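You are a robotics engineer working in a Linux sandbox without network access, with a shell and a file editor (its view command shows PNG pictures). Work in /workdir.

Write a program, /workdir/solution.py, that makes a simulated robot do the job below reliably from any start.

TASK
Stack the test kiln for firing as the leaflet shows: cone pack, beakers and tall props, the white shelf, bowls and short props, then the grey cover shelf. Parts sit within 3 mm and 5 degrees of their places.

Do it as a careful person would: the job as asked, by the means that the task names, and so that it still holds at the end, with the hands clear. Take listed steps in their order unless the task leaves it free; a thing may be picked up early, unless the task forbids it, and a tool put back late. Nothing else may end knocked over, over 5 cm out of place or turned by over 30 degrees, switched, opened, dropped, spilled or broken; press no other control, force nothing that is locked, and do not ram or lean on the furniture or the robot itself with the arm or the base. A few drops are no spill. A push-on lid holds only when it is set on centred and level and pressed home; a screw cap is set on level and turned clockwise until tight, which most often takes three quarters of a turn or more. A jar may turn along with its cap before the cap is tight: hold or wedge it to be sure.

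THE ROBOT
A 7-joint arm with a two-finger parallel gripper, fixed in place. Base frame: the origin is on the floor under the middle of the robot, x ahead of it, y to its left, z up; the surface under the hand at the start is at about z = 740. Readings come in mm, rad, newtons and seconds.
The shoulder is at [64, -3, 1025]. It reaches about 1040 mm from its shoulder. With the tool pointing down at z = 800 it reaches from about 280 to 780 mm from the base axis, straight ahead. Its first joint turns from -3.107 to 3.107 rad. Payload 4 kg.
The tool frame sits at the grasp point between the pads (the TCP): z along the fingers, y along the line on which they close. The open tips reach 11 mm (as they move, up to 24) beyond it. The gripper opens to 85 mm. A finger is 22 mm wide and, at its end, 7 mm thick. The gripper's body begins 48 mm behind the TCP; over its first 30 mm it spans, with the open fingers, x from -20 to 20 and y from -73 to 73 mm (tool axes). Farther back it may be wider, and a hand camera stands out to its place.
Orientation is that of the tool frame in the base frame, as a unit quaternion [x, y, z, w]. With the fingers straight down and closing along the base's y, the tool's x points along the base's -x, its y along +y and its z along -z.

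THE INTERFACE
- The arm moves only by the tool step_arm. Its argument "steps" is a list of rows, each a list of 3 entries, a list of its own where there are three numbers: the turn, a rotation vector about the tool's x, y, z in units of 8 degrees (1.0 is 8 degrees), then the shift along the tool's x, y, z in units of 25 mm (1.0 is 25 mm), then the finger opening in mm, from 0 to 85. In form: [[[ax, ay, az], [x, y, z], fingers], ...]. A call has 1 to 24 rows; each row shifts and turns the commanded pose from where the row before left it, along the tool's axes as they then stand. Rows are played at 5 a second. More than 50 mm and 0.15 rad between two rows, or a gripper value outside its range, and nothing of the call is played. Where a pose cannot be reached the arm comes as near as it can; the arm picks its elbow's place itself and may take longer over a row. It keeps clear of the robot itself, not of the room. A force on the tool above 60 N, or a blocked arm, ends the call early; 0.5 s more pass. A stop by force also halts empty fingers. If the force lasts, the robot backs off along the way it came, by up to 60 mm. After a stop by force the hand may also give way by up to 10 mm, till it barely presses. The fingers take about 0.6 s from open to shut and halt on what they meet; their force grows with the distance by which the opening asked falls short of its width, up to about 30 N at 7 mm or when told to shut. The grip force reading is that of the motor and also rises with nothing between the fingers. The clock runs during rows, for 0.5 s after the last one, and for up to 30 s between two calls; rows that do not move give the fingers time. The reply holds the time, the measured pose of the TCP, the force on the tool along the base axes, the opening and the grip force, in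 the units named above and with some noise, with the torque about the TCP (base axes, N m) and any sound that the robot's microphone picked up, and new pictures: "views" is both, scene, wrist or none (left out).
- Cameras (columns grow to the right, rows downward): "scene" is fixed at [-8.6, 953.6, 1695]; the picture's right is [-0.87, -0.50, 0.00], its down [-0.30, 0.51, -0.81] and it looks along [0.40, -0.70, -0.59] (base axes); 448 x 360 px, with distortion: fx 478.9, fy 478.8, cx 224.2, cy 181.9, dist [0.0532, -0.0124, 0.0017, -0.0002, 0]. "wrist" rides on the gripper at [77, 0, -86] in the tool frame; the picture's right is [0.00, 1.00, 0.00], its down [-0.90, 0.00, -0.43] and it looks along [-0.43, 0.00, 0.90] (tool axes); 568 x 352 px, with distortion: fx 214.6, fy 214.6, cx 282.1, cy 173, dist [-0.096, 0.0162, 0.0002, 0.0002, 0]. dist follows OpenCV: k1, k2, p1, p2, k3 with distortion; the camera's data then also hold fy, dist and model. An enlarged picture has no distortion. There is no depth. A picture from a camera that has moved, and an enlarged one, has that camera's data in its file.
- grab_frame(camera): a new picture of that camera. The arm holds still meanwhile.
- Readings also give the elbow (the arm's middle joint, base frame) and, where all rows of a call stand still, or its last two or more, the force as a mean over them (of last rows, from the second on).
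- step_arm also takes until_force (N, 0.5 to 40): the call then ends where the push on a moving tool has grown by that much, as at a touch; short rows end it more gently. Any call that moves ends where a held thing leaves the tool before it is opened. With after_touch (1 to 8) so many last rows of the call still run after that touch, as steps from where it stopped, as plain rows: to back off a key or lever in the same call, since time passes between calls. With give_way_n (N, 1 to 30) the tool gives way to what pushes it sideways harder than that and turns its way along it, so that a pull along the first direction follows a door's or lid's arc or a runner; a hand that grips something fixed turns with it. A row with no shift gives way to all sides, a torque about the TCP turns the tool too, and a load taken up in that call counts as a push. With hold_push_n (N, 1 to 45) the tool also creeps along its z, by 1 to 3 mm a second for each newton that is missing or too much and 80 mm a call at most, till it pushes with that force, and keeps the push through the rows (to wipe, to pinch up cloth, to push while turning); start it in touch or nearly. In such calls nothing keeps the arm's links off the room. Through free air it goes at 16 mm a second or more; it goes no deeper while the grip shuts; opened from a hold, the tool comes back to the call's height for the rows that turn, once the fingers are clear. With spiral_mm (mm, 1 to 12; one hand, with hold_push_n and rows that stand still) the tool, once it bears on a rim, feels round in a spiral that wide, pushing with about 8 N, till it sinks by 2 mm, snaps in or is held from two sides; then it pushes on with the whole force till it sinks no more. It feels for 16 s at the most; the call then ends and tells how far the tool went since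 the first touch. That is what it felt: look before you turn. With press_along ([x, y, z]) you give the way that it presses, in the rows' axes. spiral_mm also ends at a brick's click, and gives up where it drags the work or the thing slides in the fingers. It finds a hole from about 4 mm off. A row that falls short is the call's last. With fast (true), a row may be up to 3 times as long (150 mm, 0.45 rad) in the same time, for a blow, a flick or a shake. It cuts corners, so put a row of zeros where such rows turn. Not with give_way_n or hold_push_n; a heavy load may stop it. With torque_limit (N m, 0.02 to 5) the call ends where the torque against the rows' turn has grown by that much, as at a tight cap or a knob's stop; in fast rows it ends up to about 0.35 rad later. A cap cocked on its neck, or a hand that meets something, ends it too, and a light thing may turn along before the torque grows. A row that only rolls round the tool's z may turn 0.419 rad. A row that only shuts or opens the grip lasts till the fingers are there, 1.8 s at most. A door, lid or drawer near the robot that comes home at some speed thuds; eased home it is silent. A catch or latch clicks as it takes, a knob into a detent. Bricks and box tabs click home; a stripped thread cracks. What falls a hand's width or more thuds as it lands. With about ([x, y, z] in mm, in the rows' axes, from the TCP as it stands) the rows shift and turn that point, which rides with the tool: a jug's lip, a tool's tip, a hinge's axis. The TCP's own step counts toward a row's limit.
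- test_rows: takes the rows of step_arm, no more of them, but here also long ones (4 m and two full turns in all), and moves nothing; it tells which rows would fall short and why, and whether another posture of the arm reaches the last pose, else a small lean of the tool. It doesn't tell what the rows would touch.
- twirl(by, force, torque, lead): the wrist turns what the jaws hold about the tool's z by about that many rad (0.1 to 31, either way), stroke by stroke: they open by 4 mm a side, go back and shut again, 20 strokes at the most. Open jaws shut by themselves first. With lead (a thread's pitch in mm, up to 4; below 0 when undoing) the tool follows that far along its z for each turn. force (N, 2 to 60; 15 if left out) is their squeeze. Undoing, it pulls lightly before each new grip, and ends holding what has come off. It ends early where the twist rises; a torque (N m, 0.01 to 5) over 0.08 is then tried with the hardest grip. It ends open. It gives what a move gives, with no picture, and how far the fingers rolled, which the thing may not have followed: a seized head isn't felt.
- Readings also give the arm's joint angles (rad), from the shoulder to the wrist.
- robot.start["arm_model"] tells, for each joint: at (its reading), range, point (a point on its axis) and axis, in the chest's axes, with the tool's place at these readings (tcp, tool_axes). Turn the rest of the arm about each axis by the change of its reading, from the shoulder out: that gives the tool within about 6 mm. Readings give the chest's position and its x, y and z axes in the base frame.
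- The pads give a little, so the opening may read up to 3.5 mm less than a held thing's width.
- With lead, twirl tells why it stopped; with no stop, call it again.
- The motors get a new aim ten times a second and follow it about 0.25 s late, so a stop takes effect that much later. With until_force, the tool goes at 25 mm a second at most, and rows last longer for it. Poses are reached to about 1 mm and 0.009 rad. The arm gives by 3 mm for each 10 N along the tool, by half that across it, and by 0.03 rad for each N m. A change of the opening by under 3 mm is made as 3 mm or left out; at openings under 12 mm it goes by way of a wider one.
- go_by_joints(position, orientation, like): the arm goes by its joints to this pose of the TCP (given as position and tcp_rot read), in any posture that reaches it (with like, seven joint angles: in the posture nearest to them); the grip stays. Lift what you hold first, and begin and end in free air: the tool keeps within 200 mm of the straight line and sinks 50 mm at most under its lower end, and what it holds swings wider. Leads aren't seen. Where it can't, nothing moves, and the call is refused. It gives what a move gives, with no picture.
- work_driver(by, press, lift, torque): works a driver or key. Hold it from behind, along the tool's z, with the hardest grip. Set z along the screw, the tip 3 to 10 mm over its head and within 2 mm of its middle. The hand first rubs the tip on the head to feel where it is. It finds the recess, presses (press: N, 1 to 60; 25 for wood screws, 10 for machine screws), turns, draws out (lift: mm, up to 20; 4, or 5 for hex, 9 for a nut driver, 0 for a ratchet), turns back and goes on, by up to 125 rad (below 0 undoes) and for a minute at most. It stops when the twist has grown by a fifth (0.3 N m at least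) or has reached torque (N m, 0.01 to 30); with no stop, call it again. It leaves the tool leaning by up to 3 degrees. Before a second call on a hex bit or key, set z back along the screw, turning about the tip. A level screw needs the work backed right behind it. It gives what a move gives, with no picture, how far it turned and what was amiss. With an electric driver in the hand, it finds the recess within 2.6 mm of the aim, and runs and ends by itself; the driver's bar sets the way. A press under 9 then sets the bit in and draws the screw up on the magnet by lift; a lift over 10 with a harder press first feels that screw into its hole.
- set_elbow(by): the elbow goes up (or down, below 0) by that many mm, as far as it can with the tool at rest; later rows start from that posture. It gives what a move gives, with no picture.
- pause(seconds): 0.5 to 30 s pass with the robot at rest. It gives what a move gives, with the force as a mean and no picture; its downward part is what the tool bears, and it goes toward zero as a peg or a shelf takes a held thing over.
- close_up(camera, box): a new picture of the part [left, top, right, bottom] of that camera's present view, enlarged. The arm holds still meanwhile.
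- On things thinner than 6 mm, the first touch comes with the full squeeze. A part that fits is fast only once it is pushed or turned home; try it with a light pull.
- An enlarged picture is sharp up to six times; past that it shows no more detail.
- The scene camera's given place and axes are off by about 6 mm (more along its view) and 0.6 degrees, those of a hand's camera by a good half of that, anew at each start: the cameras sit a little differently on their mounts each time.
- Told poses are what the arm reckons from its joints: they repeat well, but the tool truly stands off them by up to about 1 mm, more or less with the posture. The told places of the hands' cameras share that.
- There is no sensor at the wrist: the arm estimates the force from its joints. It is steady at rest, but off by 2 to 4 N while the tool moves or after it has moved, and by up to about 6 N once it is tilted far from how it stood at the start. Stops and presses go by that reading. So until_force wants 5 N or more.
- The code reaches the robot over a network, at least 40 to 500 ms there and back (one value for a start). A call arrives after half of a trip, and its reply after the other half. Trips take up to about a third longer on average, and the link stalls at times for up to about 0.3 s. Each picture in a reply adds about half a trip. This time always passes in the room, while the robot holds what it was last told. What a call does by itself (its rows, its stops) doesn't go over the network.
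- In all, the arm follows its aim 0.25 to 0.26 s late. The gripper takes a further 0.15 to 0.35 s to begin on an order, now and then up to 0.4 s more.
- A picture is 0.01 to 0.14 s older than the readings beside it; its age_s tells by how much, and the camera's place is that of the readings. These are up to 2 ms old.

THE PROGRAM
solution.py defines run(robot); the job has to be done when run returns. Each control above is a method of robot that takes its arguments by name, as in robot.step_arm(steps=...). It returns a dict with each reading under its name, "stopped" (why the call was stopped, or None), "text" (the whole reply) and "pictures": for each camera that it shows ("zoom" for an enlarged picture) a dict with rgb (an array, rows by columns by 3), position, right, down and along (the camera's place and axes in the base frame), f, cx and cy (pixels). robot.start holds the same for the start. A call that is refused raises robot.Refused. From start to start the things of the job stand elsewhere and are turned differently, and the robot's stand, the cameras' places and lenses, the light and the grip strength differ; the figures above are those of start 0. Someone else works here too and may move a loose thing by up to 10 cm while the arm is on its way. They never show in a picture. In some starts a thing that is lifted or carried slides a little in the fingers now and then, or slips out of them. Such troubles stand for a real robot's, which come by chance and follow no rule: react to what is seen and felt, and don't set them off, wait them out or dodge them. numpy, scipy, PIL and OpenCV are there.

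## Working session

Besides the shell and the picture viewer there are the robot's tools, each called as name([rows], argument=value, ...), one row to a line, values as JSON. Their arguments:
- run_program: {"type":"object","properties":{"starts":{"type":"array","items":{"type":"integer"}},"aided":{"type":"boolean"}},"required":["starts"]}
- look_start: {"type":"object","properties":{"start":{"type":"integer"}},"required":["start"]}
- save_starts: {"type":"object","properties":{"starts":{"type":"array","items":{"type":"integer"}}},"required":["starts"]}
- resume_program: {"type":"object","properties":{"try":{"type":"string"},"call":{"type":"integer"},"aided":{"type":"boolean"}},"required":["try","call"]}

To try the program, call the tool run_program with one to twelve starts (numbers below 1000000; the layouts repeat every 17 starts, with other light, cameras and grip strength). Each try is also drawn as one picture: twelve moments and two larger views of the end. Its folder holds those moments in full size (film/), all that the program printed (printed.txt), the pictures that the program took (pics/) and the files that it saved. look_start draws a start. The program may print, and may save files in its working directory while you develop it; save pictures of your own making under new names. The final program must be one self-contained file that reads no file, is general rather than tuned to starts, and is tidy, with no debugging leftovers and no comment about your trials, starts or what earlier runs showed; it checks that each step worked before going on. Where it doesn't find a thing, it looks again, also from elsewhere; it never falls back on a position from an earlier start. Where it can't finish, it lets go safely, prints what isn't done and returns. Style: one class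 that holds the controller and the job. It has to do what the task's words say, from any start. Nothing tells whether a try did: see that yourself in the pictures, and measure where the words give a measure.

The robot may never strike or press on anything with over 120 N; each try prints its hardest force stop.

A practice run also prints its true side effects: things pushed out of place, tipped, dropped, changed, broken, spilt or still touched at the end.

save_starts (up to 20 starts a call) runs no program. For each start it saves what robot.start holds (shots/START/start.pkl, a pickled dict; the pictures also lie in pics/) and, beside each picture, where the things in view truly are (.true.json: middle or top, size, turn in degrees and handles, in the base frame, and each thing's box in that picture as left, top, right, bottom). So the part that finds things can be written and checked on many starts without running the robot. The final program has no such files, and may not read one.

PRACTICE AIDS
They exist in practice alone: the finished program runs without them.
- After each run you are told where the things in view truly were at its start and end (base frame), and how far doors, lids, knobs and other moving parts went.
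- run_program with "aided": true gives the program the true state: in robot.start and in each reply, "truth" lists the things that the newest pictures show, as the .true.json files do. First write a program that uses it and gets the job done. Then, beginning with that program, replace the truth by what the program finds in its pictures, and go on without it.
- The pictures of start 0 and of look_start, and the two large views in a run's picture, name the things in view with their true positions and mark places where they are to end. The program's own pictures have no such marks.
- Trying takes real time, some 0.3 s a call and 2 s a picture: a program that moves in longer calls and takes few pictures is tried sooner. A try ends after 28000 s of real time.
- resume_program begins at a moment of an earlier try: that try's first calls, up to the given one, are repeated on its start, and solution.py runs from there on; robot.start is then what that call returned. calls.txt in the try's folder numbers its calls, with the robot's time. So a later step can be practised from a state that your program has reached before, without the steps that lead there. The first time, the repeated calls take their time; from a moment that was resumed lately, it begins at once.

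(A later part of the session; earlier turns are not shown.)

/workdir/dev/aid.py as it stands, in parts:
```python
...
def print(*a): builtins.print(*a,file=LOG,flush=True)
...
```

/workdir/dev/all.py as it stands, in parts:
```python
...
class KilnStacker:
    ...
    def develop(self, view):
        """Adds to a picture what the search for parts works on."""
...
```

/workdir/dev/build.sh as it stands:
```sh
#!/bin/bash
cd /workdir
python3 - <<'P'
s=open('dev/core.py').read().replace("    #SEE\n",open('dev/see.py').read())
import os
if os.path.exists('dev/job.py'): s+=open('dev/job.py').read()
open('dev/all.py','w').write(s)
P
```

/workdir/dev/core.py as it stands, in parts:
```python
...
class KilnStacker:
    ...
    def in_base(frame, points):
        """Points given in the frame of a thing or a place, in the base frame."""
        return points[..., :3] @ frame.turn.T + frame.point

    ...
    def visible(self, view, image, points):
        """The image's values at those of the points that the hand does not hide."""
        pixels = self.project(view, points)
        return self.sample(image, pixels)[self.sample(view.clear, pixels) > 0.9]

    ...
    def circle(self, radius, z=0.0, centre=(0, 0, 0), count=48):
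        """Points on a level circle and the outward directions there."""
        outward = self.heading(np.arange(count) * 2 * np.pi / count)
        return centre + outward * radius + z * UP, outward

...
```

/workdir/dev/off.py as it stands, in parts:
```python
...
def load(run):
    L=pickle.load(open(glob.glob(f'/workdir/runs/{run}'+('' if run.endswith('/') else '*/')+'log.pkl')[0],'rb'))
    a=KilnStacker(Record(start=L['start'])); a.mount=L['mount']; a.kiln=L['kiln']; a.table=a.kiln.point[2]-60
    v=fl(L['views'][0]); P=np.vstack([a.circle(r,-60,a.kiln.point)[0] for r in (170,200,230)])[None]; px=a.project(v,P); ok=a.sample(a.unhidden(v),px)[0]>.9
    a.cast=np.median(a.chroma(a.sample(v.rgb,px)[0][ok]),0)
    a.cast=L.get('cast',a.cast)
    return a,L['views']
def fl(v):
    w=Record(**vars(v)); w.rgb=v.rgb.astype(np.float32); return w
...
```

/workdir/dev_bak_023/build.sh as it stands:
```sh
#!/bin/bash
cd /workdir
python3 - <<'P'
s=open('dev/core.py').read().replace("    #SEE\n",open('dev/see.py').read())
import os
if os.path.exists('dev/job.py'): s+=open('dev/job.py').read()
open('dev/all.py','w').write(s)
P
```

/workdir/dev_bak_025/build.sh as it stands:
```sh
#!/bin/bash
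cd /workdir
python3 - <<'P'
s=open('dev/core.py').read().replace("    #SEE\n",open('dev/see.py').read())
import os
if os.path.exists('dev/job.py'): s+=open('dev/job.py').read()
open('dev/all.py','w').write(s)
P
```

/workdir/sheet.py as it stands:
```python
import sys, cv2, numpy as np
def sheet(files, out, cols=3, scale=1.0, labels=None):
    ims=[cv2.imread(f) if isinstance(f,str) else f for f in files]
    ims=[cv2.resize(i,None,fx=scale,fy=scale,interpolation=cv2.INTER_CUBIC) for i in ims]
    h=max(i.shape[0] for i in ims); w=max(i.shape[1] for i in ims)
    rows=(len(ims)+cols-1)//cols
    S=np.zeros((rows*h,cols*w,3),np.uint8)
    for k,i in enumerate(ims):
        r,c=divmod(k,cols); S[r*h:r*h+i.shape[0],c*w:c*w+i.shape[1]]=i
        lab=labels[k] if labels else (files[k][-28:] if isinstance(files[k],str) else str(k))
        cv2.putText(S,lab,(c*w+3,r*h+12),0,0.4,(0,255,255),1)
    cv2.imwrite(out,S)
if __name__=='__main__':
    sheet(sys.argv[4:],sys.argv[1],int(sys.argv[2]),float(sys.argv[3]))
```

```bash
cd /workdir; cat dev/off.py dev/f1.py dev/h3.py dev/spy.py dev/mkres.py dev/drop.py; ls runs/027_start90 | head -20; nproc
```

```text
import sys,glob,pickle,time
sys.path.insert(0,'/workdir'); sys.path.insert(0,'/workdir/dev')
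from sheet import sheet
exec(open('/workdir/dev/all.py').read())
np.set_printoptions(precision=2,suppress=True,linewidth=200)
NAMES={'tall kiln prop':'tall prop','short kiln prop':'short prop','white kiln shelf':'white shelf','grey cover shelf':'grey shelf','small pink bowl':'bowl'}
RUNS=['006','007']+['012_start%d/'%k for k in (1,2,3,7,13,16)]
def load(run):
    L=pickle.load(open(glob.glob(f'/workdir/runs/{run}'+('' if run.endswith('/') else '*/')+'log.pkl')[0],'rb'))
    a=KilnStacker(Record(start=L['start'])); a.mount=L['mount']; a.kiln=L['kiln']; a.table=a.kiln.point[2]-60
    v=fl(L['views'][0]); P=np.vstack([a.circle(r,-60,a.kiln.point)[0] for r in (170,200,230)])[None]; px=a.project(v,P); ok=a.sample(a.unhidden(v),px)[0]>.9
    a.cast=np.median(a.chroma(a.sample(v.rgb,px)[0][ok]),0)
    a.cast=L.get('cast',a.cast)
    return a,L['views']
def fl(v):
    w=Record(**vars(v)); w.rgb=v.rgb.astype(np.float32); return w
def truth(a,v):
    out=[]
    for t in v.truth:
        n=NAMES.get(t['name'],t['name'])
        if n in KINDS: out.append(Record(kind=n,point=np.array([*t['centre'][:2],t['foot_top_z'][0]+7*('shelf' in n)]),turn=a.spin((t['yaw']+90*('shelf' in n))*DEG),tilt=t['tilt'],done=False))
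    return out

def draw(a,v,things,scale=1.5,col=(0,255,0),im=None):
    if im is None: im=cv2.resize(v.rgb[...,::-1].astype(np.uint8),None,fx=scale,fy=scale,interpolation=cv2.INTER_CUBIC)
    for t in things:
        e=a.contour(t,v,a.obstacles(getattr(t,'orig',t))); px=a.project(v,e.points); c=a.sample(a.unhidden(v),px[None])[0]
        for p,w,k in zip(px,e.weight,c):
            if w>0 and k>.5: cv2.circle(im,tuple(np.rint(((p+.5)*scale-.5)*8).astype(int)),6,col,-1,cv2.LINE_AA,3)
    return im
exec(open('/workdir/dev/off.py').read())
from multiprocessing import Pool
def one(run):
    a,V=load(run); out=[]; i=0
    a.lay_out()
    while i<len(V):
        if V[i].tag!='survey': i+=1; continue
        S=V[i:i+6]; i+=6
        if any(v.tag!='survey' for v in S) or len(out)>1: continue
        a.things=[Record(kind=t.kind,point=t.point,turn=t.turn,place=None,doubted=False,inspected=True) for t in S[0].things]; a.rests=S[0].rests; a.begun=bool(a.things)
        T=[t for v in S for t in v.truth]; o=[]
        def note(w,f,ok):
            if w=='admit' and ok:
                d=min([np.linalg.norm(a.middle(f)-t['centre']) for t in T if NAMES.get(t['name'],t['name'])==f.kind]+[999])
                if S[0].things or d>4.5 or f.likeness<.87: o.append(f"{f.kind} {f.likeness:.2f}/{f.seen:.1f} d{d:.1f}"+('' if f.turn[2,2]>.99 else ' LYING'))
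        a.note=note; t0=time.time(); W=[a.develop(fl(v)) for v in S]; a.review(W); a.find_parts(W); out.append(f"{run} {S[0].n} {time.time()-t0:.0f}s {a.missing()} "+' | '.join(o))
    return '\n'.join(out)
with Pool(2) as p: print('\n'.join(p.map(one,[d.split('/')[-2]+'/' for d in sorted(glob.glob(f'/workdir/runs/{sys.argv[1]}*/'))])))
exec(open('/workdir/dev/off.py').read())
def setup(a,v):
    a.things=[Record(kind=t.kind,point=t.point,turn=t.turn,place=None,doubted=False,inspected=True) for t in v.things]; a.rests=list(v.rests); a.begun=True
tilt=lambda t:np.degrees(np.arccos(np.clip(t.turn[2,2],-1,1)))
def note(w,f,b):
    if w in('admit','update'): print('  ',w,b is True,f.kind,a.middle(f),round(tilt(f)),f'{f.likeness:.2f}/{f.seen:.1f}')
for arg in sys.argv[1:]:
    run,n=arg.split(':'); a,V=load(run+'/'); a.note=note
    S=[v for v in V if v.n>=int(n)]; tag=S[0].tag; S=S[:6 if tag=='survey' else 2]; setup(a,S[0]); print(run,tag,a.missing())
    W=[a.develop(fl(v)) for v in S]; t0=time.time()
    if tag=='inspect':
        c=W[0].eye; t=[t for t in a.things if t.kind=='bowl' and t.point[2]<790][0]; a.update(t,W,9,True); print([(t['centre'],t['tilt']) for t in S[0].truth if 'bowl' in t['name']])
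    else:
        miss=a.missing(); a.find_parts(W); print({(t['name'],tuple(t['centre']),t['tilt']) for v in S for t in v.truth if NAMES.get(t['name'],t['name']) in miss},a.missing())
    print(time.time()-t0)


import pickle, time, builtins, traceback
LOG=open('log.txt','w')
def log(*a): builtins.print(*a,file=LOG,flush=True)
NAMES={'tall kiln prop':'tall prop','short kiln prop':'short prop','white kiln shelf':'white shelf','grey cover shelf':'grey shelf','small pink bowl':'bowl'}
np.set_printoptions(precision=1,suppress=True,linewidth=200)
class Spy:
    def __init__(s,robot):
        if 'wrist' not in (robot.start.get('pictures') or {}): robot.start={**robot.start,**robot.grab_frame(camera='wrist')}
        s.r=robot; s.start=robot.start; s.Refused=robot.Refused; s.truth=[]; s.n=0; s.trace=[]
    def __getattr__(s,name):
        def f(**kw):
            r=getattr(s.r,name)(**kw); s.n+=1; s.trace.append((s.n,name,r.get('time_s'),r.get('position'),r.get('tcp_rot'),r.get('joint angles'),r.get('elbow'),r.get('stopped'),kw))
            if r.get('truth') is not None and r.get('pictures'): s.truth=r['truth']
            extra=[l for l in r['text'].split('\n') if not l.startswith(('time_s','position','tcp_rot','wrist_','width','gripper_f','joint','elbow','chest','pictures','mean force','stops so far','stopped in'))]
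            if name=='go_by_joints' and s.n>2 or name=='step_arm' and r['joint angles'][5]<-.5: log('   POSTURE',s.n,name,r['joint angles'])
            if name not in('close_up','set_elbow') and (r.get('stopped') or extra): log('   CALL',s.n,name,r.get('time_s'),(r.get('stopped') or '')[:90],extra,r.get('position'),r.get('joint angles'),r.get('width'),r.get('wrist_force'))
            return r
        return f
class Dev(KilnStacker):
    views=[]
    def look(s,points=None):
        v=KilnStacker.look(s,points); import sys
        d=Record(**{k:x for k,x in vars(v).items() if k not in('tone','clear','hue','saturation','colours')}); d.rgb=d.rgb.astype(np.uint8); d.truth=s.robot.truth; d.n=s.robot.n
        f=sys._getframe(1); f=f.f_back if f.f_code.co_name=='view_from' else f; f=f.f_back if f.f_code.co_name=='<listcomp>' else f
        d.tag=f.f_code.co_name; d.things=[Record(kind=t.kind,point=t.point,turn=t.turn,placed=t.place is not None) for t in s.things]; d.held=s.held and Record(kind=s.held.thing.kind,point=s.held.point,turn=s.held.turn,width=s.held.width); d.rests=list(s.rests)
        s.views.append(d); return v
    def true(s,fit):
        c=[t for t in s.robot.truth if NAMES.get(t['name'],t['name'])==fit.kind]
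        if not c: return ''
        m=s.middle(fit)+UP*{'white shelf':0,'grey shelf':-3.5}.get(fit.kind,0); t=min(c,key=lambda t:np.linalg.norm(np.array(t['centre'])-m))
        return f"| fit-true {m-t['centre']} tilt {t['tilt']} yaw {t['yaw']}"
    def note(s,what,a,b=None):
        tilt=lambda t:np.degrees(np.arccos(np.clip(t.turn[2,2],-1,1))); yaw=lambda t:np.degrees(np.arctan2(t.turn[1,0],t.turn[0,0]) if abs(t.turn[2,2])>.8 else np.arctan2(t.turn[1,2],t.turn[0,2]))
        n=s.robot.n; r=s.reading
        if what=='carry': log(f'{n} t={r["time_s"]} CARRY {a.kind} {a.point} tilt {tilt(a):.0f} yaw {yaw(a):.0f} -> {b.point} tilt {tilt(b):.0f}')
        elif what=='admit': log(f'  {n} admit {b} {a.kind} {a.point} tilt {tilt(a):.0f} yaw {yaw(a):.0f} like {a.likeness:.2f}/{a.seen:.1f}')
        elif what=='sweep':
            d=np.degrees(b[:,5]-a[:,5])
            if d.max()>6: log(f'  {n} sweep {s.held and s.held.thing.kind} lean cut {d.max():.0f} at {np.flatnonzero(d>1)[[0,-1]]} from {a[0,:3]} {np.degrees(a[0,3:])} to {a[-1,:3]} {np.degrees(a[-1,3:])}')
        elif what=='neighbour':
            if b[1]>.3 and b[0]<.65: log(f'  {n} neighbour {a.kind} {a.point} like {b[0]:.2f}/{b[1]:.2f}',s.true(a))
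        elif what=='covered':
            if b[1]>.02 and b[0]<.75: log(f'  {n} covered {a.kind} {a.point} share {b[0]:.2f}/{b[1]:.2f}',s.true(a))
        elif what=='shut': log(f'  {n} shut w={r["width"]} hand {np.degrees(s.pose()[3:])} F={r["wrist_force"]}')
        elif what=='down': log(f'  {n} down off {a.point-b.point} F={r["wrist_force"]} hand {np.degrees(s.pose()[3:])} J3={r["joint angles"][2]}')
        else: log(f'  {n} {what} {s.views[-1].tag} {a.kind} like {a.likeness:.2f}/{getattr(a,"seen",0):.1f} moved {a.point-b.point} turned {np.degrees(Rotation.from_matrix(a.turn@b.turn.T).as_rotvec())}',s.true(a))
def run(robot):
    a=Dev(Spy(robot)); t=time.time()
    try: a.run()
    except Exception: log(traceback.format_exc()); raise
    finally:
        pickle.dump(dict(trace=a.robot.trace,views=a.views,mount=a.mount,kiln=a.kiln,cast=a.cast,start={k:v for k,v in robot.start.items()}),open('log.pkl','wb')); log('real',round(time.time()-t),'cpu',round(time.process_time()),'kiln',a.kiln and a.kiln.point)
import sys,pickle
from types import SimpleNamespace as Record
L=pickle.load(open(f'/workdir/runs/{sys.argv[1]}/log.pkl','rb')); v=[v for v in L['views'] if v.n<=int(sys.argv[2])][-1]
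open('/workdir/solution.py','w').write(open('/workdir/dev/all.py').read()+open('/workdir/dev/spy.py').read()+f'''
def _mk(s):
    s.mount=np.array({L['mount'].tolist()}); s.kiln=Record(point=np.array({L['kiln'].point.tolist()}),turn=np.array({L['kiln'].turn.tolist()})); s.cast=np.array({L['cast'].tolist()}); s.table=s.kiln.point[2]-60; s.rests={[tuple(map(float,r)) for r in v.rests]}; s.begun=True
    s.things=[Record(kind=k,point=np.array(p),turn=np.array(t),place=None,doubted=False,inspected=True) for k,p,t in {[(t.kind,t.point.tolist(),t.turn.tolist()) for t in v.things]}]
    return True
Dev.measure_kiln=_mk
''')
print([t.kind for t in v.things])


class Dropper(Dev):
    def __init__(s,robot):
        Dev.__init__(s,robot); s.rng=np.random.default_rng(int(robot.start['pictures']['wrist']['rgb'].sum())+SEED); s.count=0
        s.when=set(s.rng.choice(DROP_AMONG,DROPS,replace=False).tolist()); log('DROPS at',s.when); s.armed=False
    def carry(s,thing,place):
        s.armed=s.count in s.when; s.count+=1
        Dev.carry(s,thing,place)
    def play(s,poses,**o):
        if s.armed and s.held and len(poses)>9 and not o:
            s.armed=False; k=int(s.rng.integers(2,min(len(poses)-3,20))); point,turn=np.array(s.reading['position']),s.measured_turn(); rows=[]
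            for i,pose in enumerate(poses[:k+3]):
                goal=s.turn_of(pose); rows.append([(Rotation.from_matrix(turn.T@goal).as_rotvec()/(8*DEG)).tolist(),(turn.T@(pose[:3]-point)/25).tolist(),0.0 if i<k else min(85,s.held.width+12)]); point,turn=pose[:3],goal
            s.reading=s.robot.step_arm(steps=rows); s.reading=s.robot.pause(seconds=0.5); log('   DROPPED',s.held.thing.kind,s.reading['position'])
            s.fingers(0.0); return False
        return Dev.play(s,poses,**o)
Dev0=Dev
def run(robot):
    a=Dropper(Spy(robot)); t=time.time()
    try: a.run()
    except Exception: log(traceback.format_exc()); raise
    finally:
        pickle.dump(dict(trace=a.robot.trace,views=a.views,mount=a.mount,kiln=a.kiln,cast=a.cast,start={k:v for k,v in robot.start.items()}),open('log.pkl','wb')); log('real',round(time.time()-t),'cpu',round(time.process_time()),'kiln',a.kiln and a.kiln.point)
calls.txt
film
film.png
log.pkl
log.txt
pics
printed.txt
solution.py
2
```

```bash
cd /workdir; cat > dev/sk.py <<'EOF'
exec(open('/workdir/dev/off.py').read())
from multiprocessing import Pool
def ratio(a,shelf,views):
    face = a.in_base(shelf, a.circle(55, 9)[0])
    around = a.circle(190, a.table - shelf.point[2], shelf.point)[0]
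    ratios = []
    for view in views:
        lights = [a.visible(view, view.tone, points).mean(-1) for points in (face, around)]
        if min(map(len, lights)) > 12:
            ratios.append(np.median(lights[0]) - np.median(lights[1]))
    return ratios
def one(run):
    try: a,V=load(run)
    except Exception as e: return run+' '+str(e)
    out=[]; i=0
    sh=[t for v in V if hasattr(v,'things') for t in v.things if 'shelf' in t.kind]
    first={}
    for t in sh: first.setdefault(t.kind,t)
    S=[v for v in V if getattr(v,'tag','')=='survey'][:6]
    W=[a.develop(fl(v)) for v in S]
    for k in ('white shelf','grey shelf'):
        if k in first:
            r=np.array(ratio(a,first[k],W)); out.append(f'{k[0]} {np.median(r):.2f} ({r.min():.2f}..{r.max():.2f})')
    return run+' '+'  '.join(out)
with Pool(2) as p: print('\n'.join(p.map(one,[d.split('/')[-2]+'/' for x in sys.argv[1:] for d in sorted(glob.glob(f'/workdir/runs/{x}*/'))])))
EOF
dev/build.sh; python3 dev/sk.py 016 017 018 019 023 026 027
```

```text
016_start34/ w 0.75 (0.55..0.87)  g 0.26 (0.15..0.28)
016_start35/ w 0.70 (0.49..0.82)  g 0.26 (0.16..0.35)
016_start36/ w 0.69 (0.44..0.93)  g 0.28 (0.02..0.45)
016_start37/ w 0.74 (0.43..0.78)  g 0.17 (0.11..0.24)
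016_start38/ w 0.66 (0.45..0.95)  g 0.20 (0.13..0.23)
016_start39/ w 0.70 (0.64..0.85)  g 0.20 (0.14..0.31)
016_start40/ w 0.65 (0.29..0.84)  g 0.09 (0.07..0.21)
016_start41/ w 0.77 (0.34..0.94)  g 0.14 (0.09..0.27)
016_start42/ w 0.74 (0.48..0.81)  g 0.24 (0.14..0.32)
016_start43/ w 0.76 (0.66..0.87)  g 0.26 (0.18..0.34)
016_start44/ w 0.70 (0.67..0.76)  g 0.11 (-0.25..0.29)
016_start45/ w 0.82 (0.66..1.02)  g -0.01 (-0.06..0.30)
017_start46/ w 0.71 (0.67..0.86)  g 0.30 (0.13..0.33)
017_start47/ w 0.76 (0.24..0.86)  g 0.26 (0.23..0.31)
017_start48/ w 0.71 (0.14..0.88)  g 0.24 (0.14..0.31)
017_start49/ w 0.83 (0.25..0.97)  g 0.21 (0.11..0.30)
017_start50/ w 0.77 (0.75..0.79)  g 0.24 (0.11..0.28)
017_start51/ w 0.72 (0.70..0.83)  g 0.24 (0.16..0.33)
017_start52/ w 0.72 (0.51..0.85)  g 0.20 (0.17..0.28)
017_start53/ w 0.65 (0.51..0.69)  g 0.29 (0.10..0.37)
017_start54/ w 0.73 (0.43..0.75)  g 0.16 (0.07..0.26)
017_start55/ w 0.72 (0.42..0.92)  g 0.22 (0.18..0.25)
017_start56/ w 0.73 (0.63..0.84)  g 0.15 (0.12..0.30)
017_start57/ w 0.73 (0.24..0.85)  g 0.24 (0.16..0.28)
018_start49/ w 0.80 (0.37..0.99)  g 0.20 (0.12..0.30)
018_start52/ w 0.70 (0.49..0.81)  g 0.21 (0.17..0.29)
018_start56/ w 0.73 (0.64..0.83)  g 0.14 (0.12..0.31)
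018_start58/ w 0.70 (0.54..0.85)  g 0.20 (0.14..0.30)
018_start59/ w 0.60 (0.36..0.65)  g 0.18 (0.06..0.25)
018_start60/ w 0.76 (0.63..0.90)  g 0.26 (0.16..0.34)
018_start61/ w 0.74 (0.61..0.76)  g 0.13 (-0.23..0.21)
018_start62/ w 0.78 (0.65..0.80)  g 0.17 (0.12..0.27)
018_start63/ w 0.72 (0.64..0.92)  g 0.16 (0.12..0.32)
018_start64/ w 0.79 (0.22..1.09)  g 0.16 (0.12..0.29)
018_start65/ w 0.70 (0.14..0.82)  g 0.26 (0.13..0.32)
018_start66/ w 0.65 (0.23..0.76)  g 0.18 (0.17..0.24)
019_start67/ list index out of range
019_start68/ list index out of range
019_start69/ list index out of range
019_start70/ list index out of range
019_start71/ list index out of range
019_start72/ list index out of range
019_start73/ list index out of range
019_start74/ list index out of range
019_start75/ list index out of range
019_start76/ list index out of range
019_start77/ list index out of range
019_start78/ list index out of range
023_start67/ w 0.79 (0.74..0.93)  g 0.18 (0.01..0.24)
023_start79/ w 0.62 (0.41..0.71)  g 0.15 (0.09..0.25)
023_start80/ w 0.70 (0.57..1.08)  g 0.18 (0.12..0.32)
023_start81/ w 0.72 (0.35..0.94)  g 0.23 (0.12..0.32)
023_start82/ w 0.73 (0.30..1.00)  g 0.23 (0.11..0.36)
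023_start83/ w 0.80 (0.40..1.02)  g 0.19 (0.10..0.24)
023_start84/ w 0.74 (0.69..0.75)  g 0.21 (0.14..0.28)
023_start85/ w 0.72 (0.64..0.86)  g 0.22 (0.15..0.27)
023_start86/ w 0.67 (0.45..0.73)  g 0.17 (0.12..0.28)
023_start87/ w 0.69 (0.51..0.98)  g 0.21 (-0.02..0.47)
023_start88/ w 0.77 (0.47..0.79)  g 0.14 (0.11..0.26)
023_start89/ w 0.66 (0.49..0.79)  g 0.23 (0.21..0.24)
026_start100/ w 0.91 (0.43..1.15)  g 0.08 (-0.06..0.18)
026_start101/ w 0.78 (0.76..0.79)  g 0.22 (0.13..0.30)
026_start90/ w 0.66 (0.60..0.77)  g 0.19 (0.12..0.29)
026_start91/ w 0.65 (0.30..1.06)  g 0.15 (0.01..0.28)
026_start92/ w 0.71 (0.46..0.95)  g 0.08 (0.04..0.26)
026_start93/ w 0.62 (0.44..0.86)  g 0.07 (-0.28..0.34)
026_start94/ w 0.82 (0.66..0.97)  g 0.27 (0.19..0.34)
026_start95/ w 0.71 (0.58..0.87)  g 0.10 (-0.10..0.24)
026_start96/ w 0.81 (0.65..0.91)  g 0.11 (0.04..0.28)
026_start97/ w 0.69 (0.63..0.82)  g 0.23 (0.17..0.34)
026_start98/ w 0.74 (0.26..0.81)  g 0.29 (0.22..0.32)
026_start99/ w 0.74 (0.17..0.90)  g 0.32 (0.14..0.36)
027_start90/ w 0.42 (0.35..0.48)  g 0.23 (0.12..0.27)
```

```bash
cd /workdir; cut -c1-220 runs/027_start90/log.txt | head -120
```

```text
  14 update survey blue beaker like 0.68/5.2 moved [1.1 0.2 0. ] turned [0. 0. 0.] | fit-true [ 0.1 -1.2 -0. ] tilt 0 yaw 77.0
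  14 update survey yellow beaker like 0.67/5.8 moved [0.6 1.  0. ] turned [0. 0. 0.] | fit-true [ 0.4 -0.5 -0. ] tilt 0 yaw -45.0
  14 update survey green beaker like 0.79/5.7 moved [0.7 0.3 0. ] turned [0. 0. 0.] | fit-true [ 0.3 -1.1 -0. ] tilt 0 yaw -155.0
  14 update survey tall prop like 0.79/2.8 moved [0.5 0.1 0. ] turned [0. 0. 0.] | fit-true [-0.3 -0.9 -0. ] tilt 0 yaw -151.0
  14 update survey cone pack like 0.77/5.7 moved [0.5 0.4 0. ] turned [0.  0.  0.7] | fit-true [-0.4 -0.8 -0. ] tilt 0 yaw -90.0
  14 update survey white shelf like 0.94/3.7 moved [-0.1 -0.1  0. ] turned [ 0.   0.  -0.1] | fit-true [-0.6 -1.2  0.5] tilt 0 yaw -90.0
  14 update survey grey shelf like 0.95/3.5 moved [-0.1 -0.2  0. ] turned [ 0.   0.  -0.3] | fit-true [-0.2 -0.1 -0. ] tilt 0 yaw -90.0
  14 update survey short prop like 0.81/3.6 moved [0.  0.1 0. ] turned [0. 0. 0.] | fit-true [-0.1 -0.8 -0. ] tilt 0 yaw -142.0
  14 update survey short prop like 0.83/4.9 moved [-0.   0.1  0. ] turned [0. 0. 0.] | fit-true [-0.3 -1.  -0. ] tilt 0 yaw 104.0
  14 update survey tall prop like 0.87/2.9 moved [ 0.1 -0.1  0. ] turned [0. 0. 0.] | fit-true [-0.5 -0.2 -0. ] tilt 0 yaw -40.0
  14 update survey short prop like 0.79/1.9 moved [ 0.2 -0.2  0. ] turned [0. 0. 0.] | fit-true [ 0.1 -1.2 -0. ] tilt 0 yaw -81.0
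  14 update survey bowl like 0.83/2.8 moved [-0.4 -1.1  0. ] turned [0. 0. 0.] | fit-true [ 1.9 -0.6 -0. ] tilt 0 yaw 101.0
  14 update survey bowl like 0.86/4.7 moved [ 0.9 -0.4  0. ] turned [0. 0. 0.] | fit-true [ 2.4 -2.8 -0. ] tilt 0 yaw 34.0
  14 update survey bowl like 0.85/4.4 moved [-2.5  0.1  0. ] turned [0. 0. 0.] | fit-true [ 1.7  1.4 -0. ] tilt 0 yaw -4.0
  14 admit False short prop [686.8 -57.7 753. ] tilt 90 yaw 4 like 0.68/0.5
  14 admit False short prop [726.1 -22.8 792. ] tilt 90 yaw 8 like 0.40/3.0
  14 admit False short prop [726.1 -22.8 792. ] tilt 90 yaw 8 like 0.40/3.0
  14 admit False tall prop [731.4 -13.5 779. ] tilt 0 yaw 0 like 0.34/2.4
  14 admit False short prop [778.    5.2 779. ] tilt 0 yaw 0 like 0.28/2.3
  14 admit False short prop [822.6 -22.9 792. ] tilt 90 yaw 6 like 0.26/1.9
  14 admit False short prop [833.8 -20.4 779. ] tilt 0 yaw 0 like 0.24/1.9
  14 admit False short prop [718.1 -83.1 740. ] tilt 0 yaw 0 like 0.22/2.4
  14 admit False tall prop [ 749.  -999.8  753. ] tilt 90 yaw 27 like 0.39/0.5
  14 admit False short prop [ 809.3 -594.1  792. ] tilt 90 yaw 133 like 0.19/2.0
  14 admit False short prop [ 774.7 -536.   779. ] tilt 0 yaw 0 like 0.11/2.0
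  31 update survey blue beaker like 0.64/3.0 moved [1.1 0.3 0. ] turned [0. 0. 0.] | fit-true [ 0.1 -1.2 -0. ] tilt 0 yaw 77.0
  31 update survey yellow beaker like 0.68/2.6 moved [0.7 0.7 0. ] turned [0. 0. 0.] | fit-true [ 0.4 -0.8 -0. ] tilt 0 yaw -45.0
  31 update survey green beaker like 0.79/2.7 moved [0.7 0.8 0. ] turned [0. 0. 0.] | fit-true [ 0.3 -0.6 -0. ] tilt 0 yaw -155.0
  31 update survey tall prop like 0.77/1.9 moved [ 0.5 -0.3  0. ] turned [0. 0. 0.] | fit-true [-0.3 -1.4 -0. ] tilt 0 yaw -151.0
  31 update survey cone pack like 0.78/1.8 moved [0.8 1.3 0. ] turned [ 0.   0.  -1.5] | fit-true [-0.1  0.1 -0. ] tilt 0 yaw -90.0
  31 update survey white shelf like 0.95/3.0 moved [0.4 0.4 0. ] turned [0.  0.  0.5] | fit-true [-0.2 -0.7  0.5] tilt 0 yaw -90.0
  31 update survey grey shelf like 0.93/2.4 moved [0.  0.3 0. ] turned [0.  0.  0.1] | fit-true [-0.1  0.3 -0. ] tilt 0 yaw -90.0
  31 update survey short prop like 0.85/3.7 moved [0.1 0.  0. ] turned [0. 0. 0.] | fit-true [-0.  -0.9 -0. ] tilt 0 yaw -142.0
  31 update survey short prop like 0.83/4.2 moved [0.1 0.3 0. ] turned [0. 0. 0.] | fit-true [-0.2 -0.7 -0. ] tilt 0 yaw 104.0
  31 update survey tall prop like 0.83/4.0 moved [ 0.4 -0.6  0. ] turned [0. 0. 0.] | fit-true [-0.2 -0.7 -0. ] tilt 0 yaw -40.0
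  31 update survey short prop like 0.77/4.0 moved [-0.3  0.1  0. ] turned [0. 0. 0.] | fit-true [-0.3 -1.  -0. ] tilt 0 yaw -81.0
  31 update survey bowl like 0.84/3.9 moved [-1.4 -1.   0. ] turned [0. 0. 0.] | fit-true [ 0.9 -0.5 -0. ] tilt 0 yaw 101.0
  31 update survey bowl like 0.89/5.5 moved [-0.8  1.1  0. ] turned [0. 0. 0.] | fit-true [ 0.7 -1.3 -0. ] tilt 0 yaw 34.0
  31 update survey bowl like 0.91/5.0 moved [-3.9 -1.5  0. ] turned [0. 0. 0.] | fit-true [ 0.3 -0.2 -0. ] tilt 0 yaw -4.0
  31 admit False short prop [ 598.9 -245.8  813. ] tilt 90 yaw 76 like 0.39/2.5
  31 admit False short prop [730.8 -35.9 792. ] tilt 90 yaw 22 like 0.38/3.0
  31 admit False short prop [ 582.8 -348.6  813. ] tilt 90 yaw -2 like 0.38/2.5
  31 admit False short prop [730.4 -35.4 792. ] tilt 90 yaw 21 like 0.38/3.0
  31 admit False short prop [727.9 -30.8 792. ] tilt 90 yaw 13 like 0.37/3.0
  31 admit False short prop [ 625.9 -348.5  800. ] tilt 0 yaw 0 like 0.32/1.9
  31 admit False short prop [841.2 -36.2 792. ] tilt 90 yaw 106 like 0.31/3.0
  31 admit False short prop [742.3 -29.4 779. ] tilt 0 yaw 0 like 0.24/3.0
  31 admit False short prop [ 628.2 -205.5  800. ] tilt 0 yaw 0 like 0.24/2.7
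  31 admit False short prop [ 814.  -595.2  792. ] tilt 90 yaw 129 like 0.21/1.8
  31 admit False short prop [835.8 -32.8 779. ] tilt 0 yaw 0 like 0.19/2.8
  31 admit False tall prop [751.9 -46.4 779. ] tilt 0 yaw 0 like 0.17/3.0
  31 admit False short prop [775.6 -14.3 779. ] tilt 0 yaw 0 like 0.17/3.0
  31 admit False short prop [ 780.3 -546.9  779. ] tilt 0 yaw 0 like 0.12/1.8
31 t=539.2 CARRY white shelf [764.5 -16.1 770. ] tilt 0 yaw -0 -> [707.6  56.7 747. ] tilt 0
  34 update approach white shelf like 0.92/0.6 moved [0.2 0.2 0. ] turned [0.  0.  0.8] | fit-true [-0.3 -0.9  0.5] tilt 0 yaw -90.0
  37 shut w=16.1 hand [ 0.4 -0.2  5. ] F=[-1.6, 2.6, -1.2]
  41 held measure_held white shelf like 0.88/0.0 moved [-0.1 -1.  -0.9] turned [-0.1 -1.1  0.7] | fit-true [-1.  -0.8 -1.1] tilt 0 yaw -90.0
   CALL 42 step_arm 563.7 stopped in row 5: the force on the tool changed by as much as was asked; the commanded pos [] [725.7, 57.8, 791.1] [-0.133, 1.122, -0.595, 0.962, 0.604, 1.134, -0.407] 16.1 [-2.2, 0.6, -1.6]
  42 down off [ 0.4  0.3 21.6] F=[-2.2, 0.6, -1.6] hand [-0.6 -0.1  4. ] J3=-0.595
  44 held measure_held white shelf like 0.88/0.0 moved [ 0.2 -0.7 -0.9] turned [-1.3 -1.4  0.1] | fit-true [ 0.  -1.4 -1.3] tilt 2 yaw -91.0
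   CALL 45 step_arm 569.4 stopped in row 10: the force on the tool changed by as much as was asked; the commanded po [] [726.1, 58.0, 791.6] [-0.134, 1.141, -0.595, 0.906, 0.562, 1.182, -0.368] 16.1 [-2.9, 0.1, -0.6]
  45 down off [ 0.3  0.5 21.7] F=[-2.9, 0.1, -0.6] hand [-1.   1.4  2.3] J3=-0.595
  47 held measure_held white shelf like 0.89/0.0 moved [ 0.2 -0.  -0.1] turned [-0.1 -1.  -0. ] | fit-true [-0.2 -2.2 -0.9] tilt 1 yaw -91.0
   CALL 48 step_arm 575.0 stopped in row 10: the force on the tool changed by as much as was asked; the commanded po [] [725.8, 58.1, 790.8] [-0.126, 1.148, -0.581, 0.883, 0.543, 1.201, -0.353] 16.5 [-3.9, 0.5, 1.3]
  48 down off [-0.2  0.6 21.1] F=[-3.9, 0.5, 1.3] hand [-1.   1.5  1.5] J3=-0.581
  66 update survey blue beaker like 0.68/5.2 moved [0.9 0.5 0. ] turned [0. 0. 0.] | fit-true [-0.1 -0.9 -0. ] tilt 0 yaw 77.0
  66 update survey yellow beaker like 0.65/5.9 moved [0.5 1.2 0. ] turned [0. 0. 0.] | fit-true [ 0.3 -0.3 -0. ] tilt 0 yaw -45.0
  66 update survey green beaker like 0.79/5.8 moved [0.7 0.6 0. ] turned [0. 0. 0.] | fit-true [ 0.3 -0.8 -0. ] tilt 0 yaw -155.0
  66 update survey tall prop like 0.78/2.8 moved [0.5 0.2 0. ] turned [0. 0. 0.] | fit-true [-0.3 -0.8 -0. ] tilt 0 yaw -151.0
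  66 update survey cone pack like 0.76/5.8 moved [0.4 0.3 0. ] turned [0.  0.  0.5] | fit-true [-0.5 -0.9 -0. ] tilt 0 yaw -90.0
  66 update survey grey shelf like 0.95/3.5 moved [-0. -0.  0.] turned [0. 0. 0.] | fit-true [-0.1 -0.  -0. ] tilt 0 yaw -90.0
  66 update survey short prop like 0.82/3.7 moved [0.1 0.3 0. ] turned [0. 0. 0.] | fit-true [-0.  -0.7 -0. ] tilt 0 yaw -142.0
  66 update survey short prop like 0.83/5.0 moved [0.1 0.2 0. ] turned [0. 0. 0.] | fit-true [-0.2 -0.9 -0. ] tilt 0 yaw 104.0
  66 update survey tall prop like 0.85/2.9 moved [ 0.1 -0.1  0. ] turned [0. 0. 0.] | fit-true [-0.5 -0.2 -0. ] tilt 0 yaw -40.0
  66 update survey short prop like 0.77/2.1 moved [0.2 0.4 0. ] turned [0. 0. 0.] | fit-true [ 0.1 -0.7 -0. ] tilt 0 yaw -81.0
  66 update survey bowl like 0.84/3.0 moved [-0.4 -1.1  0. ] turned [0. 0. 0.] | fit-true [ 1.9 -0.6 -0. ] tilt 0 yaw 101.0
  66 update survey bowl like 0.86/4.9 moved [ 1.3 -0.4  0. ] turned [0. 0. 0.] | fit-true [ 2.7 -2.9 -0. ] tilt 0 yaw 34.0
  66 update survey bowl like 0.83/4.3 moved [-2.4  0.3  0. ] turned [0. 0. 0.] | fit-true [ 1.9  1.6 -0. ] tilt 0 yaw -4.0
  66 admit False grey shelf [ 764.6 -544.7  770. ] tilt 0 yaw 0 like 0.97/2.8
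  66 admit False grey shelf [762.4 -15.5 770. ] tilt 0 yaw -0 like 0.94/3.7
  66 admit False grey shelf [ 765.  -545.4  768.9] tilt 0 yaw -0 like 0.97/2.7
  66 admit False grey shelf [762.4 -15.9 770.7] tilt 0 yaw -0 like 0.95/3.7
  66 admit False short prop [785.7   7.  753. ] tilt 90 yaw 133 like 0.44/0.2
  66 admit False short prop [ 809.2 -594.4  792. ] tilt 90 yaw 133 like 0.20/2.0
  66 admit False tall prop [ 747.3 -997.8  753. ] tilt 90 yaw 26 like 0.38/0.5
  66 admit False short prop [718.8 -75.4 740. ] tilt 0 yaw 0 like 0.16/3.0
  66 admit False short prop [771.   19.4 740. ] tilt 0 yaw 0 like 0.20/1.5
  66 admit False short prop [ 780. -547.  792.] tilt 90 yaw 163 like 0.14/2.2
  66 admit False short prop [713.2 -99.9 753. ] tilt 90 yaw 79 like 0.09/2.1
  66 admit False tall prop [ 759.  -559.9  779. ] tilt 0 yaw 0 like 0.08/2.0
  66 admit False short prop [ 742.3 -506.6  779. ] tilt 0 yaw 0 like 0.07/2.1
  66 admit False tall prop [ 739.1 -968.9  753. ] tilt 90 yaw 15 like 0.16/0.8
  83 update survey blue beaker like 0.64/3.0 moved [1.1 0.  0. ] turned [0. 0. 0.] | fit-true [ 0.1 -1.4 -0. ] tilt 0 yaw 77.0
  83 update survey yellow beaker like 0.68/2.6 moved [0.7 0.6 0. ] turned [0. 0. 0.] | fit-true [ 0.5 -0.9 -0. ] tilt 0 yaw -45.0
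  83 update survey green beaker like 0.80/2.6 moved [0.8 0.5 0. ] turned [0. 0. 0.] | fit-true [ 0.4 -1.  -0. ] tilt 0 yaw -155.0
  83 update survey tall prop like 0.80/1.9 moved [ 0.4 -0.4  0. ] turned [0. 0. 0.] | fit-true [-0.3 -1.5 -0. ] tilt 0 yaw -151.0
  83 update survey cone pack like 0.80/1.8 moved [0.9 1.3 0. ] turned [ 0.   0.  -0.7] | fit-true [ 0.   0.1 -0. ] tilt 0 yaw -90.0
  83 update survey grey shelf like 0.93/2.4 moved [0.1 0.  0. ] turned [0.  0.  0.3] | fit-true [-0.  0. -0.] tilt 0 yaw -90.0
  83 update survey short prop like 0.85/3.7 moved [ 0.1 -0.1  0. ] turned [0. 0. 0.] | fit-true [-0.  -1.1 -0. ] tilt 0 yaw -142.0
  83 update survey short prop like 0.83/4.1 moved [0.2 0.  0. ] turned [0. 0. 0.] | fit-true [-0. -1. -0.] tilt 0 yaw 104.0
  83 update survey tall prop like 0.83/4.0 moved [ 0.5 -0.6  0. ] turned [0. 0. 0.] | fit-true [-0.1 -0.7 -0. ] tilt 0 yaw -40.0
  83 update survey short prop like 0.77/4.0 moved [-0.1 -0.2  0. ] turned [0. 0. 0.] | fit-true [-0.1 -1.2 -0. ] tilt 0 yaw -81.0
  83 update survey bowl like 0.83/3.8 moved [-1.2 -1.3  0. ] turned [0. 0. 0.] | fit-true [ 1.2 -0.8 -0. ] tilt 0 yaw 101.0
  83 update survey bowl like 0.89/5.5 moved [-0.6  0.9  0. ] turned [0. 0. 0.] | fit-true [ 0.8 -1.5 -0. ] tilt 0 yaw 34.0
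  83 update survey bowl like 0.91/5.0 moved [-3.9 -1.5  0. ] turned [0. 0. 0.] | fit-true [ 0.3 -0.2 -0. ] tilt 0 yaw -4.0
  83 admit False grey shelf [ 764.9 -545.   770. ] tilt 0 yaw 0 like 0.95/1.6
  83 admit False grey shelf [762.9 -15.1 770. ] tilt 0 yaw 0 like 0.95/3.0
  83 admit False grey shelf [ 765.  -545.5  768.8] tilt 0 yaw 0 like 0.95/1.8
  83 admit False grey shelf [762.7 -15.4 769.9] tilt 1 yaw 1 like 0.94/3.0
  83 admit False short prop [ 599.9 -245.8  813. ] tilt 90 yaw 78 like 0.40/2.5
  83 admit False short prop [ 582.7 -348.6  813. ] tilt 90 yaw -5 like 0.37/2.4
  83 admit False short prop [ 625.7 -348.4  800. ] tilt 0 yaw 0 like 0.33/1.9
  83 admit False short prop [ 628. -206.  800.] tilt 0 yaw 0 like 0.24/2.6
  83 admit False short prop [ 818.9 -590.4  792. ] tilt 90 yaw 137 like 0.19/1.9
  83 admit False short prop [ 781.3 -547.2  779. ] tilt 0 yaw 0 like 0.12/1.9
  96 update survey blue beaker like 0.69/5.2 moved [1.  0.2 0. ] turned [0. 0. 0.] | fit-true [-0.  -1.2 -0. ] tilt 0 yaw 77.0
  96 update survey yellow beaker like 0.65/5.7 moved [0.7 1.2 0. ] turned [0. 0. 0.] | fit-true [ 0.5 -0.3 -0. ] tilt 0 yaw -45.0
  96 update survey green beaker like 0.79/5.8 moved [0.8 0.6 0. ] turned [0. 0. 0.] | fit-true [ 0.3 -0.9 -0. ] tilt 0 yaw -155.0
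  96 update survey tall prop like 0.79/2.8 moved [0.7 0.4 0. ] turned [0. 0. 0.] | fit-true [-0.1 -0.7 -0. ] tilt 0 yaw -151.0
  96 update survey cone pack like 0.77/5.7 moved [0.6 0.5 0. ] turned [0.  0.  0.4] | fit-true [-0.3 -0.7 -0. ] tilt 0 yaw -90.0
```

```bash
cd /workdir; cat > dev/sk2.py <<'EOF'
exec(open('/workdir/dev/off.py').read())
ims=[]
for run in ('026_start90/','027_start90/'):
    a,V=load(run); S=[v for v in V if v.tag=='survey'][:6]
    ims.append(np.hstack([cv2.resize(S[i].rgb[...,::-1],(568,352),interpolation=cv2.INTER_AREA) for i in (1,4,5)]))
    print(run,a.cast,[v.n for v in S])
cv2.imwrite('/workdir/v/sk2.png',np.vstack(ims))
EOF
python3 dev/sk2.py
```

```text
026_start90/ [-0.01  0.04] [20, 22, 24, 26, 28, 30]
027_start90/ [-0.01  0.04] [4, 6, 8, 10, 12, 14]
```

View /workdir/v/sk2.png

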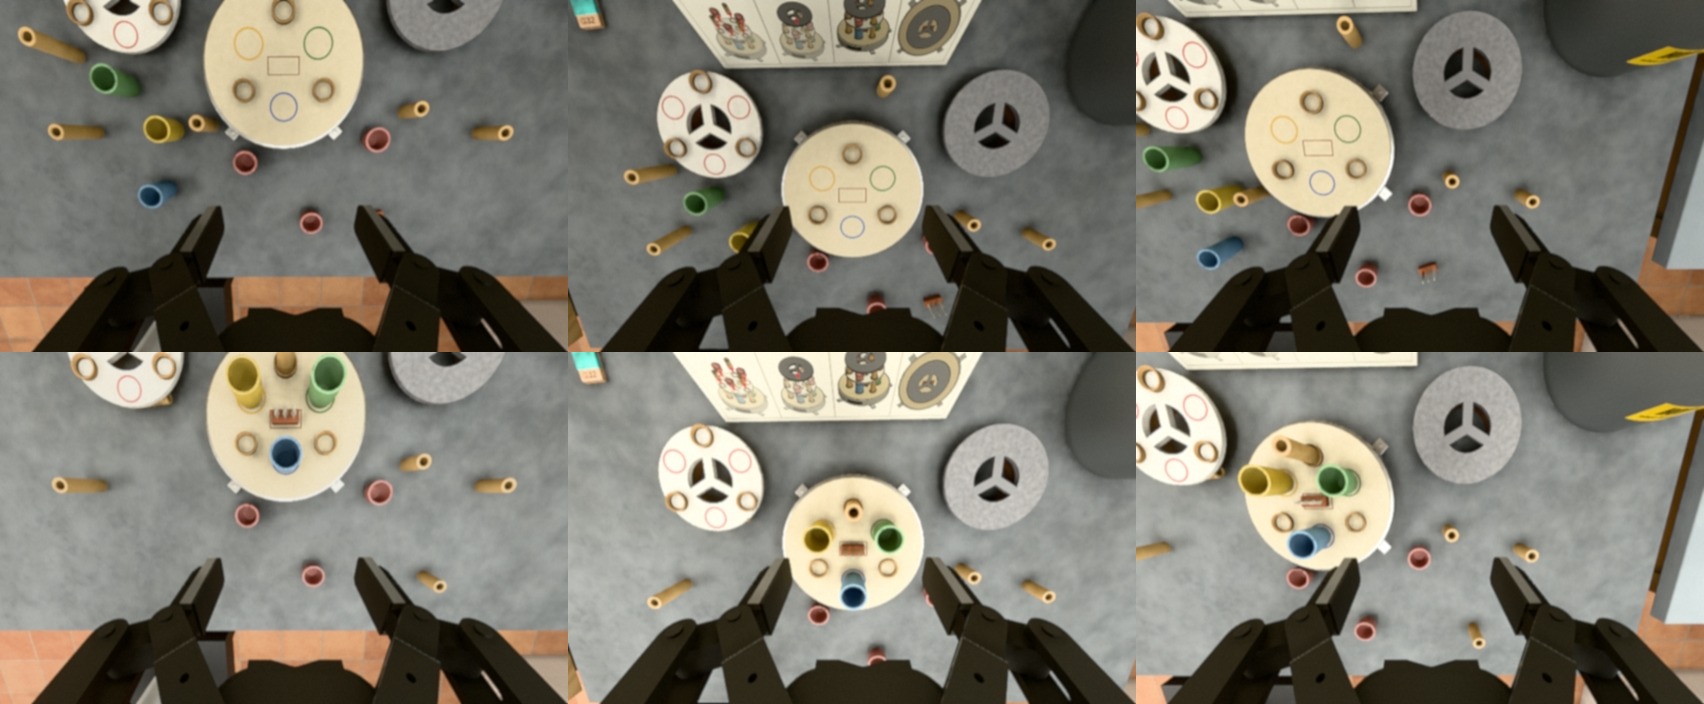

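```bash
cd /workdir; cat > dev/sk3.py <<'EOF'
exec(open('/workdir/dev/off.py').read())
from multiprocessing import Pool
def ratio(a,shelf,views):
    face = a.in_base(shelf, a.circle(55, 9)[0])
    around = a.circle(190, a.table - shelf.point[2], shelf.point)[0]
    ratios = []
    for view in views:
        lights = [a.visible(view, view.tone, points).mean(-1) for points in (face, around)]
        if min(map(len, lights)) > 12:
            ratios.append((np.median(lights[0]) , np.median(lights[1])))
    return np.array(ratios)
def one(run):
    try: a,V=load(run)
    except Exception as e: return run+' '+str(e)
    out=[]; i=0
    sh=[t for v in V if hasattr(v,'things') for t in v.things if 'shelf' in t.kind]
    first={}
    for t in sh: first.setdefault(t.kind,t)
    SS=[v for v in V if getattr(v,'tag','')=='survey']
    for i in range(0,len(SS),6):
        S=SS[i:i+6]
        if i>30: break
        W=[a.develop(fl(v)) for v in S]; o=f' [{S[0].n}]'
        for k in ('white shelf','grey shelf'):
            if k in first and any(np.linalg.norm(np.array(t['centre'])[:2]-first[k].point[:2])<5 for v in S for t in v.truth):
                r=ratio(a,first[k],W)
                if len(r): o+=f' {k[0]} {np.exp(np.median(r[:,0]))-12:.0f}/{np.exp(np.median(r[:,1]))-12:.0f}={np.median(r[:,0]-r[:,1]):.2f}'
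        out.append(o)
    return run+''.join(out)
with Pool(2) as p: print('\n'.join(p.map(one,[d.split('/')[-2]+'/' for x in sys.argv[1:] for d in sorted(glob.glob(f'/workdir/runs/{x}*/'))])))
EOF
python3 dev/sk3.py 018 023 025 026 027
```

```text
018_start49/ [20] w 162/65=0.80 g 97/74=0.20
018_start52/ [20] w 199/107=0.70 g 122/101=0.21 [93]
018_start56/ [20] w 217/97=0.73 g 137/100=0.14 [65] w 215/96=0.71 g 130/105=0.16
018_start58/ [20] w 207/89=0.70 g 111/82=0.20 [106] w 205/98=0.69 g 124/93=0.20
018_start59/ [20] w 234/124=0.60 g 161/129=0.18 [118] w 233/123=0.62 g 163/129=0.20
018_start60/ [20] w 218/92=0.76 g 112/84=0.26 [197] w 81/100=-0.17 g 129/106=0.26
018_start61/ [20] w 245/110=0.74 g 165/141=0.13 [225] w 96/130=-0.21 g 169/155=0.13
018_start62/ [20] w 219/96=0.78 g 123/101=0.17 [60] w 212/91=0.75 g 122/94=0.17 [232] w 76/103=-0.22 g 118/98=0.16 [367] w 81/104=-0.22 g 125/109=0.16 [405] w 86/111=-0.23 g 129/112=0.16 [443] w 81/104=-0.22 g 129/106=0.16
018_start63/ [20] w 165/70=0.72 g 109/78=0.16 [195] w 52/75=-0.21 g 111/101=0.10
018_start64/ [20] w 157/53=0.79 g 106/80=0.16 [95] w 158/60=0.78 g 102/85=0.16
018_start65/ [20] w 215/99=0.70 g 132/109=0.26 [169] w 78/104=-0.23 g 125/95=0.24 [200] w 81/112=-0.24 g 133/99=0.22
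018_start66/ [20] w 250/116=0.65 g 152/119=0.18 [243] w 123/155=-0.18 g 168/137=0.13
023_start67/ [20] w 178/67=0.79 g 111/98=0.18
023_start79/ [20] w 245/127=0.62 g 170/144=0.15 [120] w 243/131=0.60 g 172/141=0.16
023_start80/ [20] w 177/70=0.70 g 112/83=0.18 [46] w 181/70=0.71 g 113/81=0.20 [146] w 189/77=0.65 g 110/82=0.25
023_start81/ [20] w 216/92=0.72 g 148/107=0.23
023_start82/ [20] w 164/68=0.73 g 109/76=0.23 [120] w 173/80=0.71 g 105/75=0.28
023_start83/ [20] w 194/74=0.80 g 121/98=0.19 [100] w 197/88=0.69 g 123/99=0.20
023_start84/ [20] w 217/98=0.74 g 136/107=0.21
023_start85/ [21] w 224/95=0.72 g 141/118=0.22
023_start86/ [20] w 218/109=0.67 g 134/110=0.17
023_start87/ [20] w 181/82=0.69 g 118/91=0.21
023_start88/ [20] w 186/82=0.77 g 114/92=0.14
023_start89/ [20] w 243/119=0.66 g 154/118=0.23
025_start80/ [20] w 189/73=0.70 g 109/79=0.19
026_start100/ [20] w 178/58=0.91 g 104/96=0.08 [134] w 169/76=0.66 g 105/83=0.08
026_start101/ [20] w 200/85=0.78 g 135/104=0.22 [266] w 73/95=-0.15 g 99/103=-0.04 [278] w 75/84=-0.09 [291] w 76/95=-0.05 g 95/100=-0.04 [305] g 101/104=-0.07 [319] w 87/83=-0.02 g 103/98=0.05
026_start90/ [20] w 220/103=0.66 g 128/105=0.19 [63] w 236/114=0.67 g 139/112=0.20 [164] w 226/116=0.61 g 142/110=0.24 [190] w 213/108=0.64 g 133/101=0.24 [202] w 221/103=0.70 g 129/92=0.31 [217] w 208/115=0.62 g 146/104=0.27
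026_start91/ [20] w 174/67=0.65 g 108/93=0.15 [260] w 52/63=-0.40 g 62/86=-0.21 [272] w 52/55=-0.05 g 58/65=-0.10 [288] w 53/78=-0.31 g 71/85=-0.15 [306] g 62/67=-0.07 [324] w 51/66=-0.25 g 75/62=0.16
026_start92/ [20] w 182/78=0.71 g 126/98=0.08 [197] w 66/80=-0.17 g 124/105=0.08
026_start93/ [20] w 154/79=0.62 g 91/70=0.07 [209] w 48/68=-0.24 g 91/65=0.23
026_start94/ [20] w 182/73=0.82 g 110/81=0.27 [259] w 61/75=-0.18 g 111/92=0.20
026_start95/ [20] w 229/93=0.71 g 162/130=0.10
026_start96/ [20] w 176/72=0.81 g 111/94=0.11 [195] w 63/88=-0.25 g 125/100=0.14 [239] w 62/86=-0.23 g 116/105=0.15 [282] w 61/91=-0.24 g 110/98=0.13 [445] w 68/91=-0.24 g 121/108=0.11 [548] w 63/81=-0.23 g 122/101=0.14
026_start97/ [20] w 189/85=0.69 g 114/84=0.23 [255] w 71/104=-0.23 g 127/102=0.16
026_start98/ [20] w 190/82=0.74 g 110/80=0.29 [134] w 206/99=0.69 g 123/88=0.27 [286] w 67/110=-0.21 g 126/98=0.23
026_start99/ [20] w 181/87=0.74 g 112/77=0.32 [199] w 72/90=-0.22 g 117/87=0.26
027_start90/ [4] w 246/156=0.42 g 182/148=0.23 [16] w 228/132=0.51 g 182/135=0.27 [29] w 244/160=0.39 g 189/147=0.23 [64] w 232/158=0.36 g 164/134=0.23 [76] w 238/157=0.40 g 183/143=0.25 [90] w 238/154=0.41 g 182/143=0.20
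```

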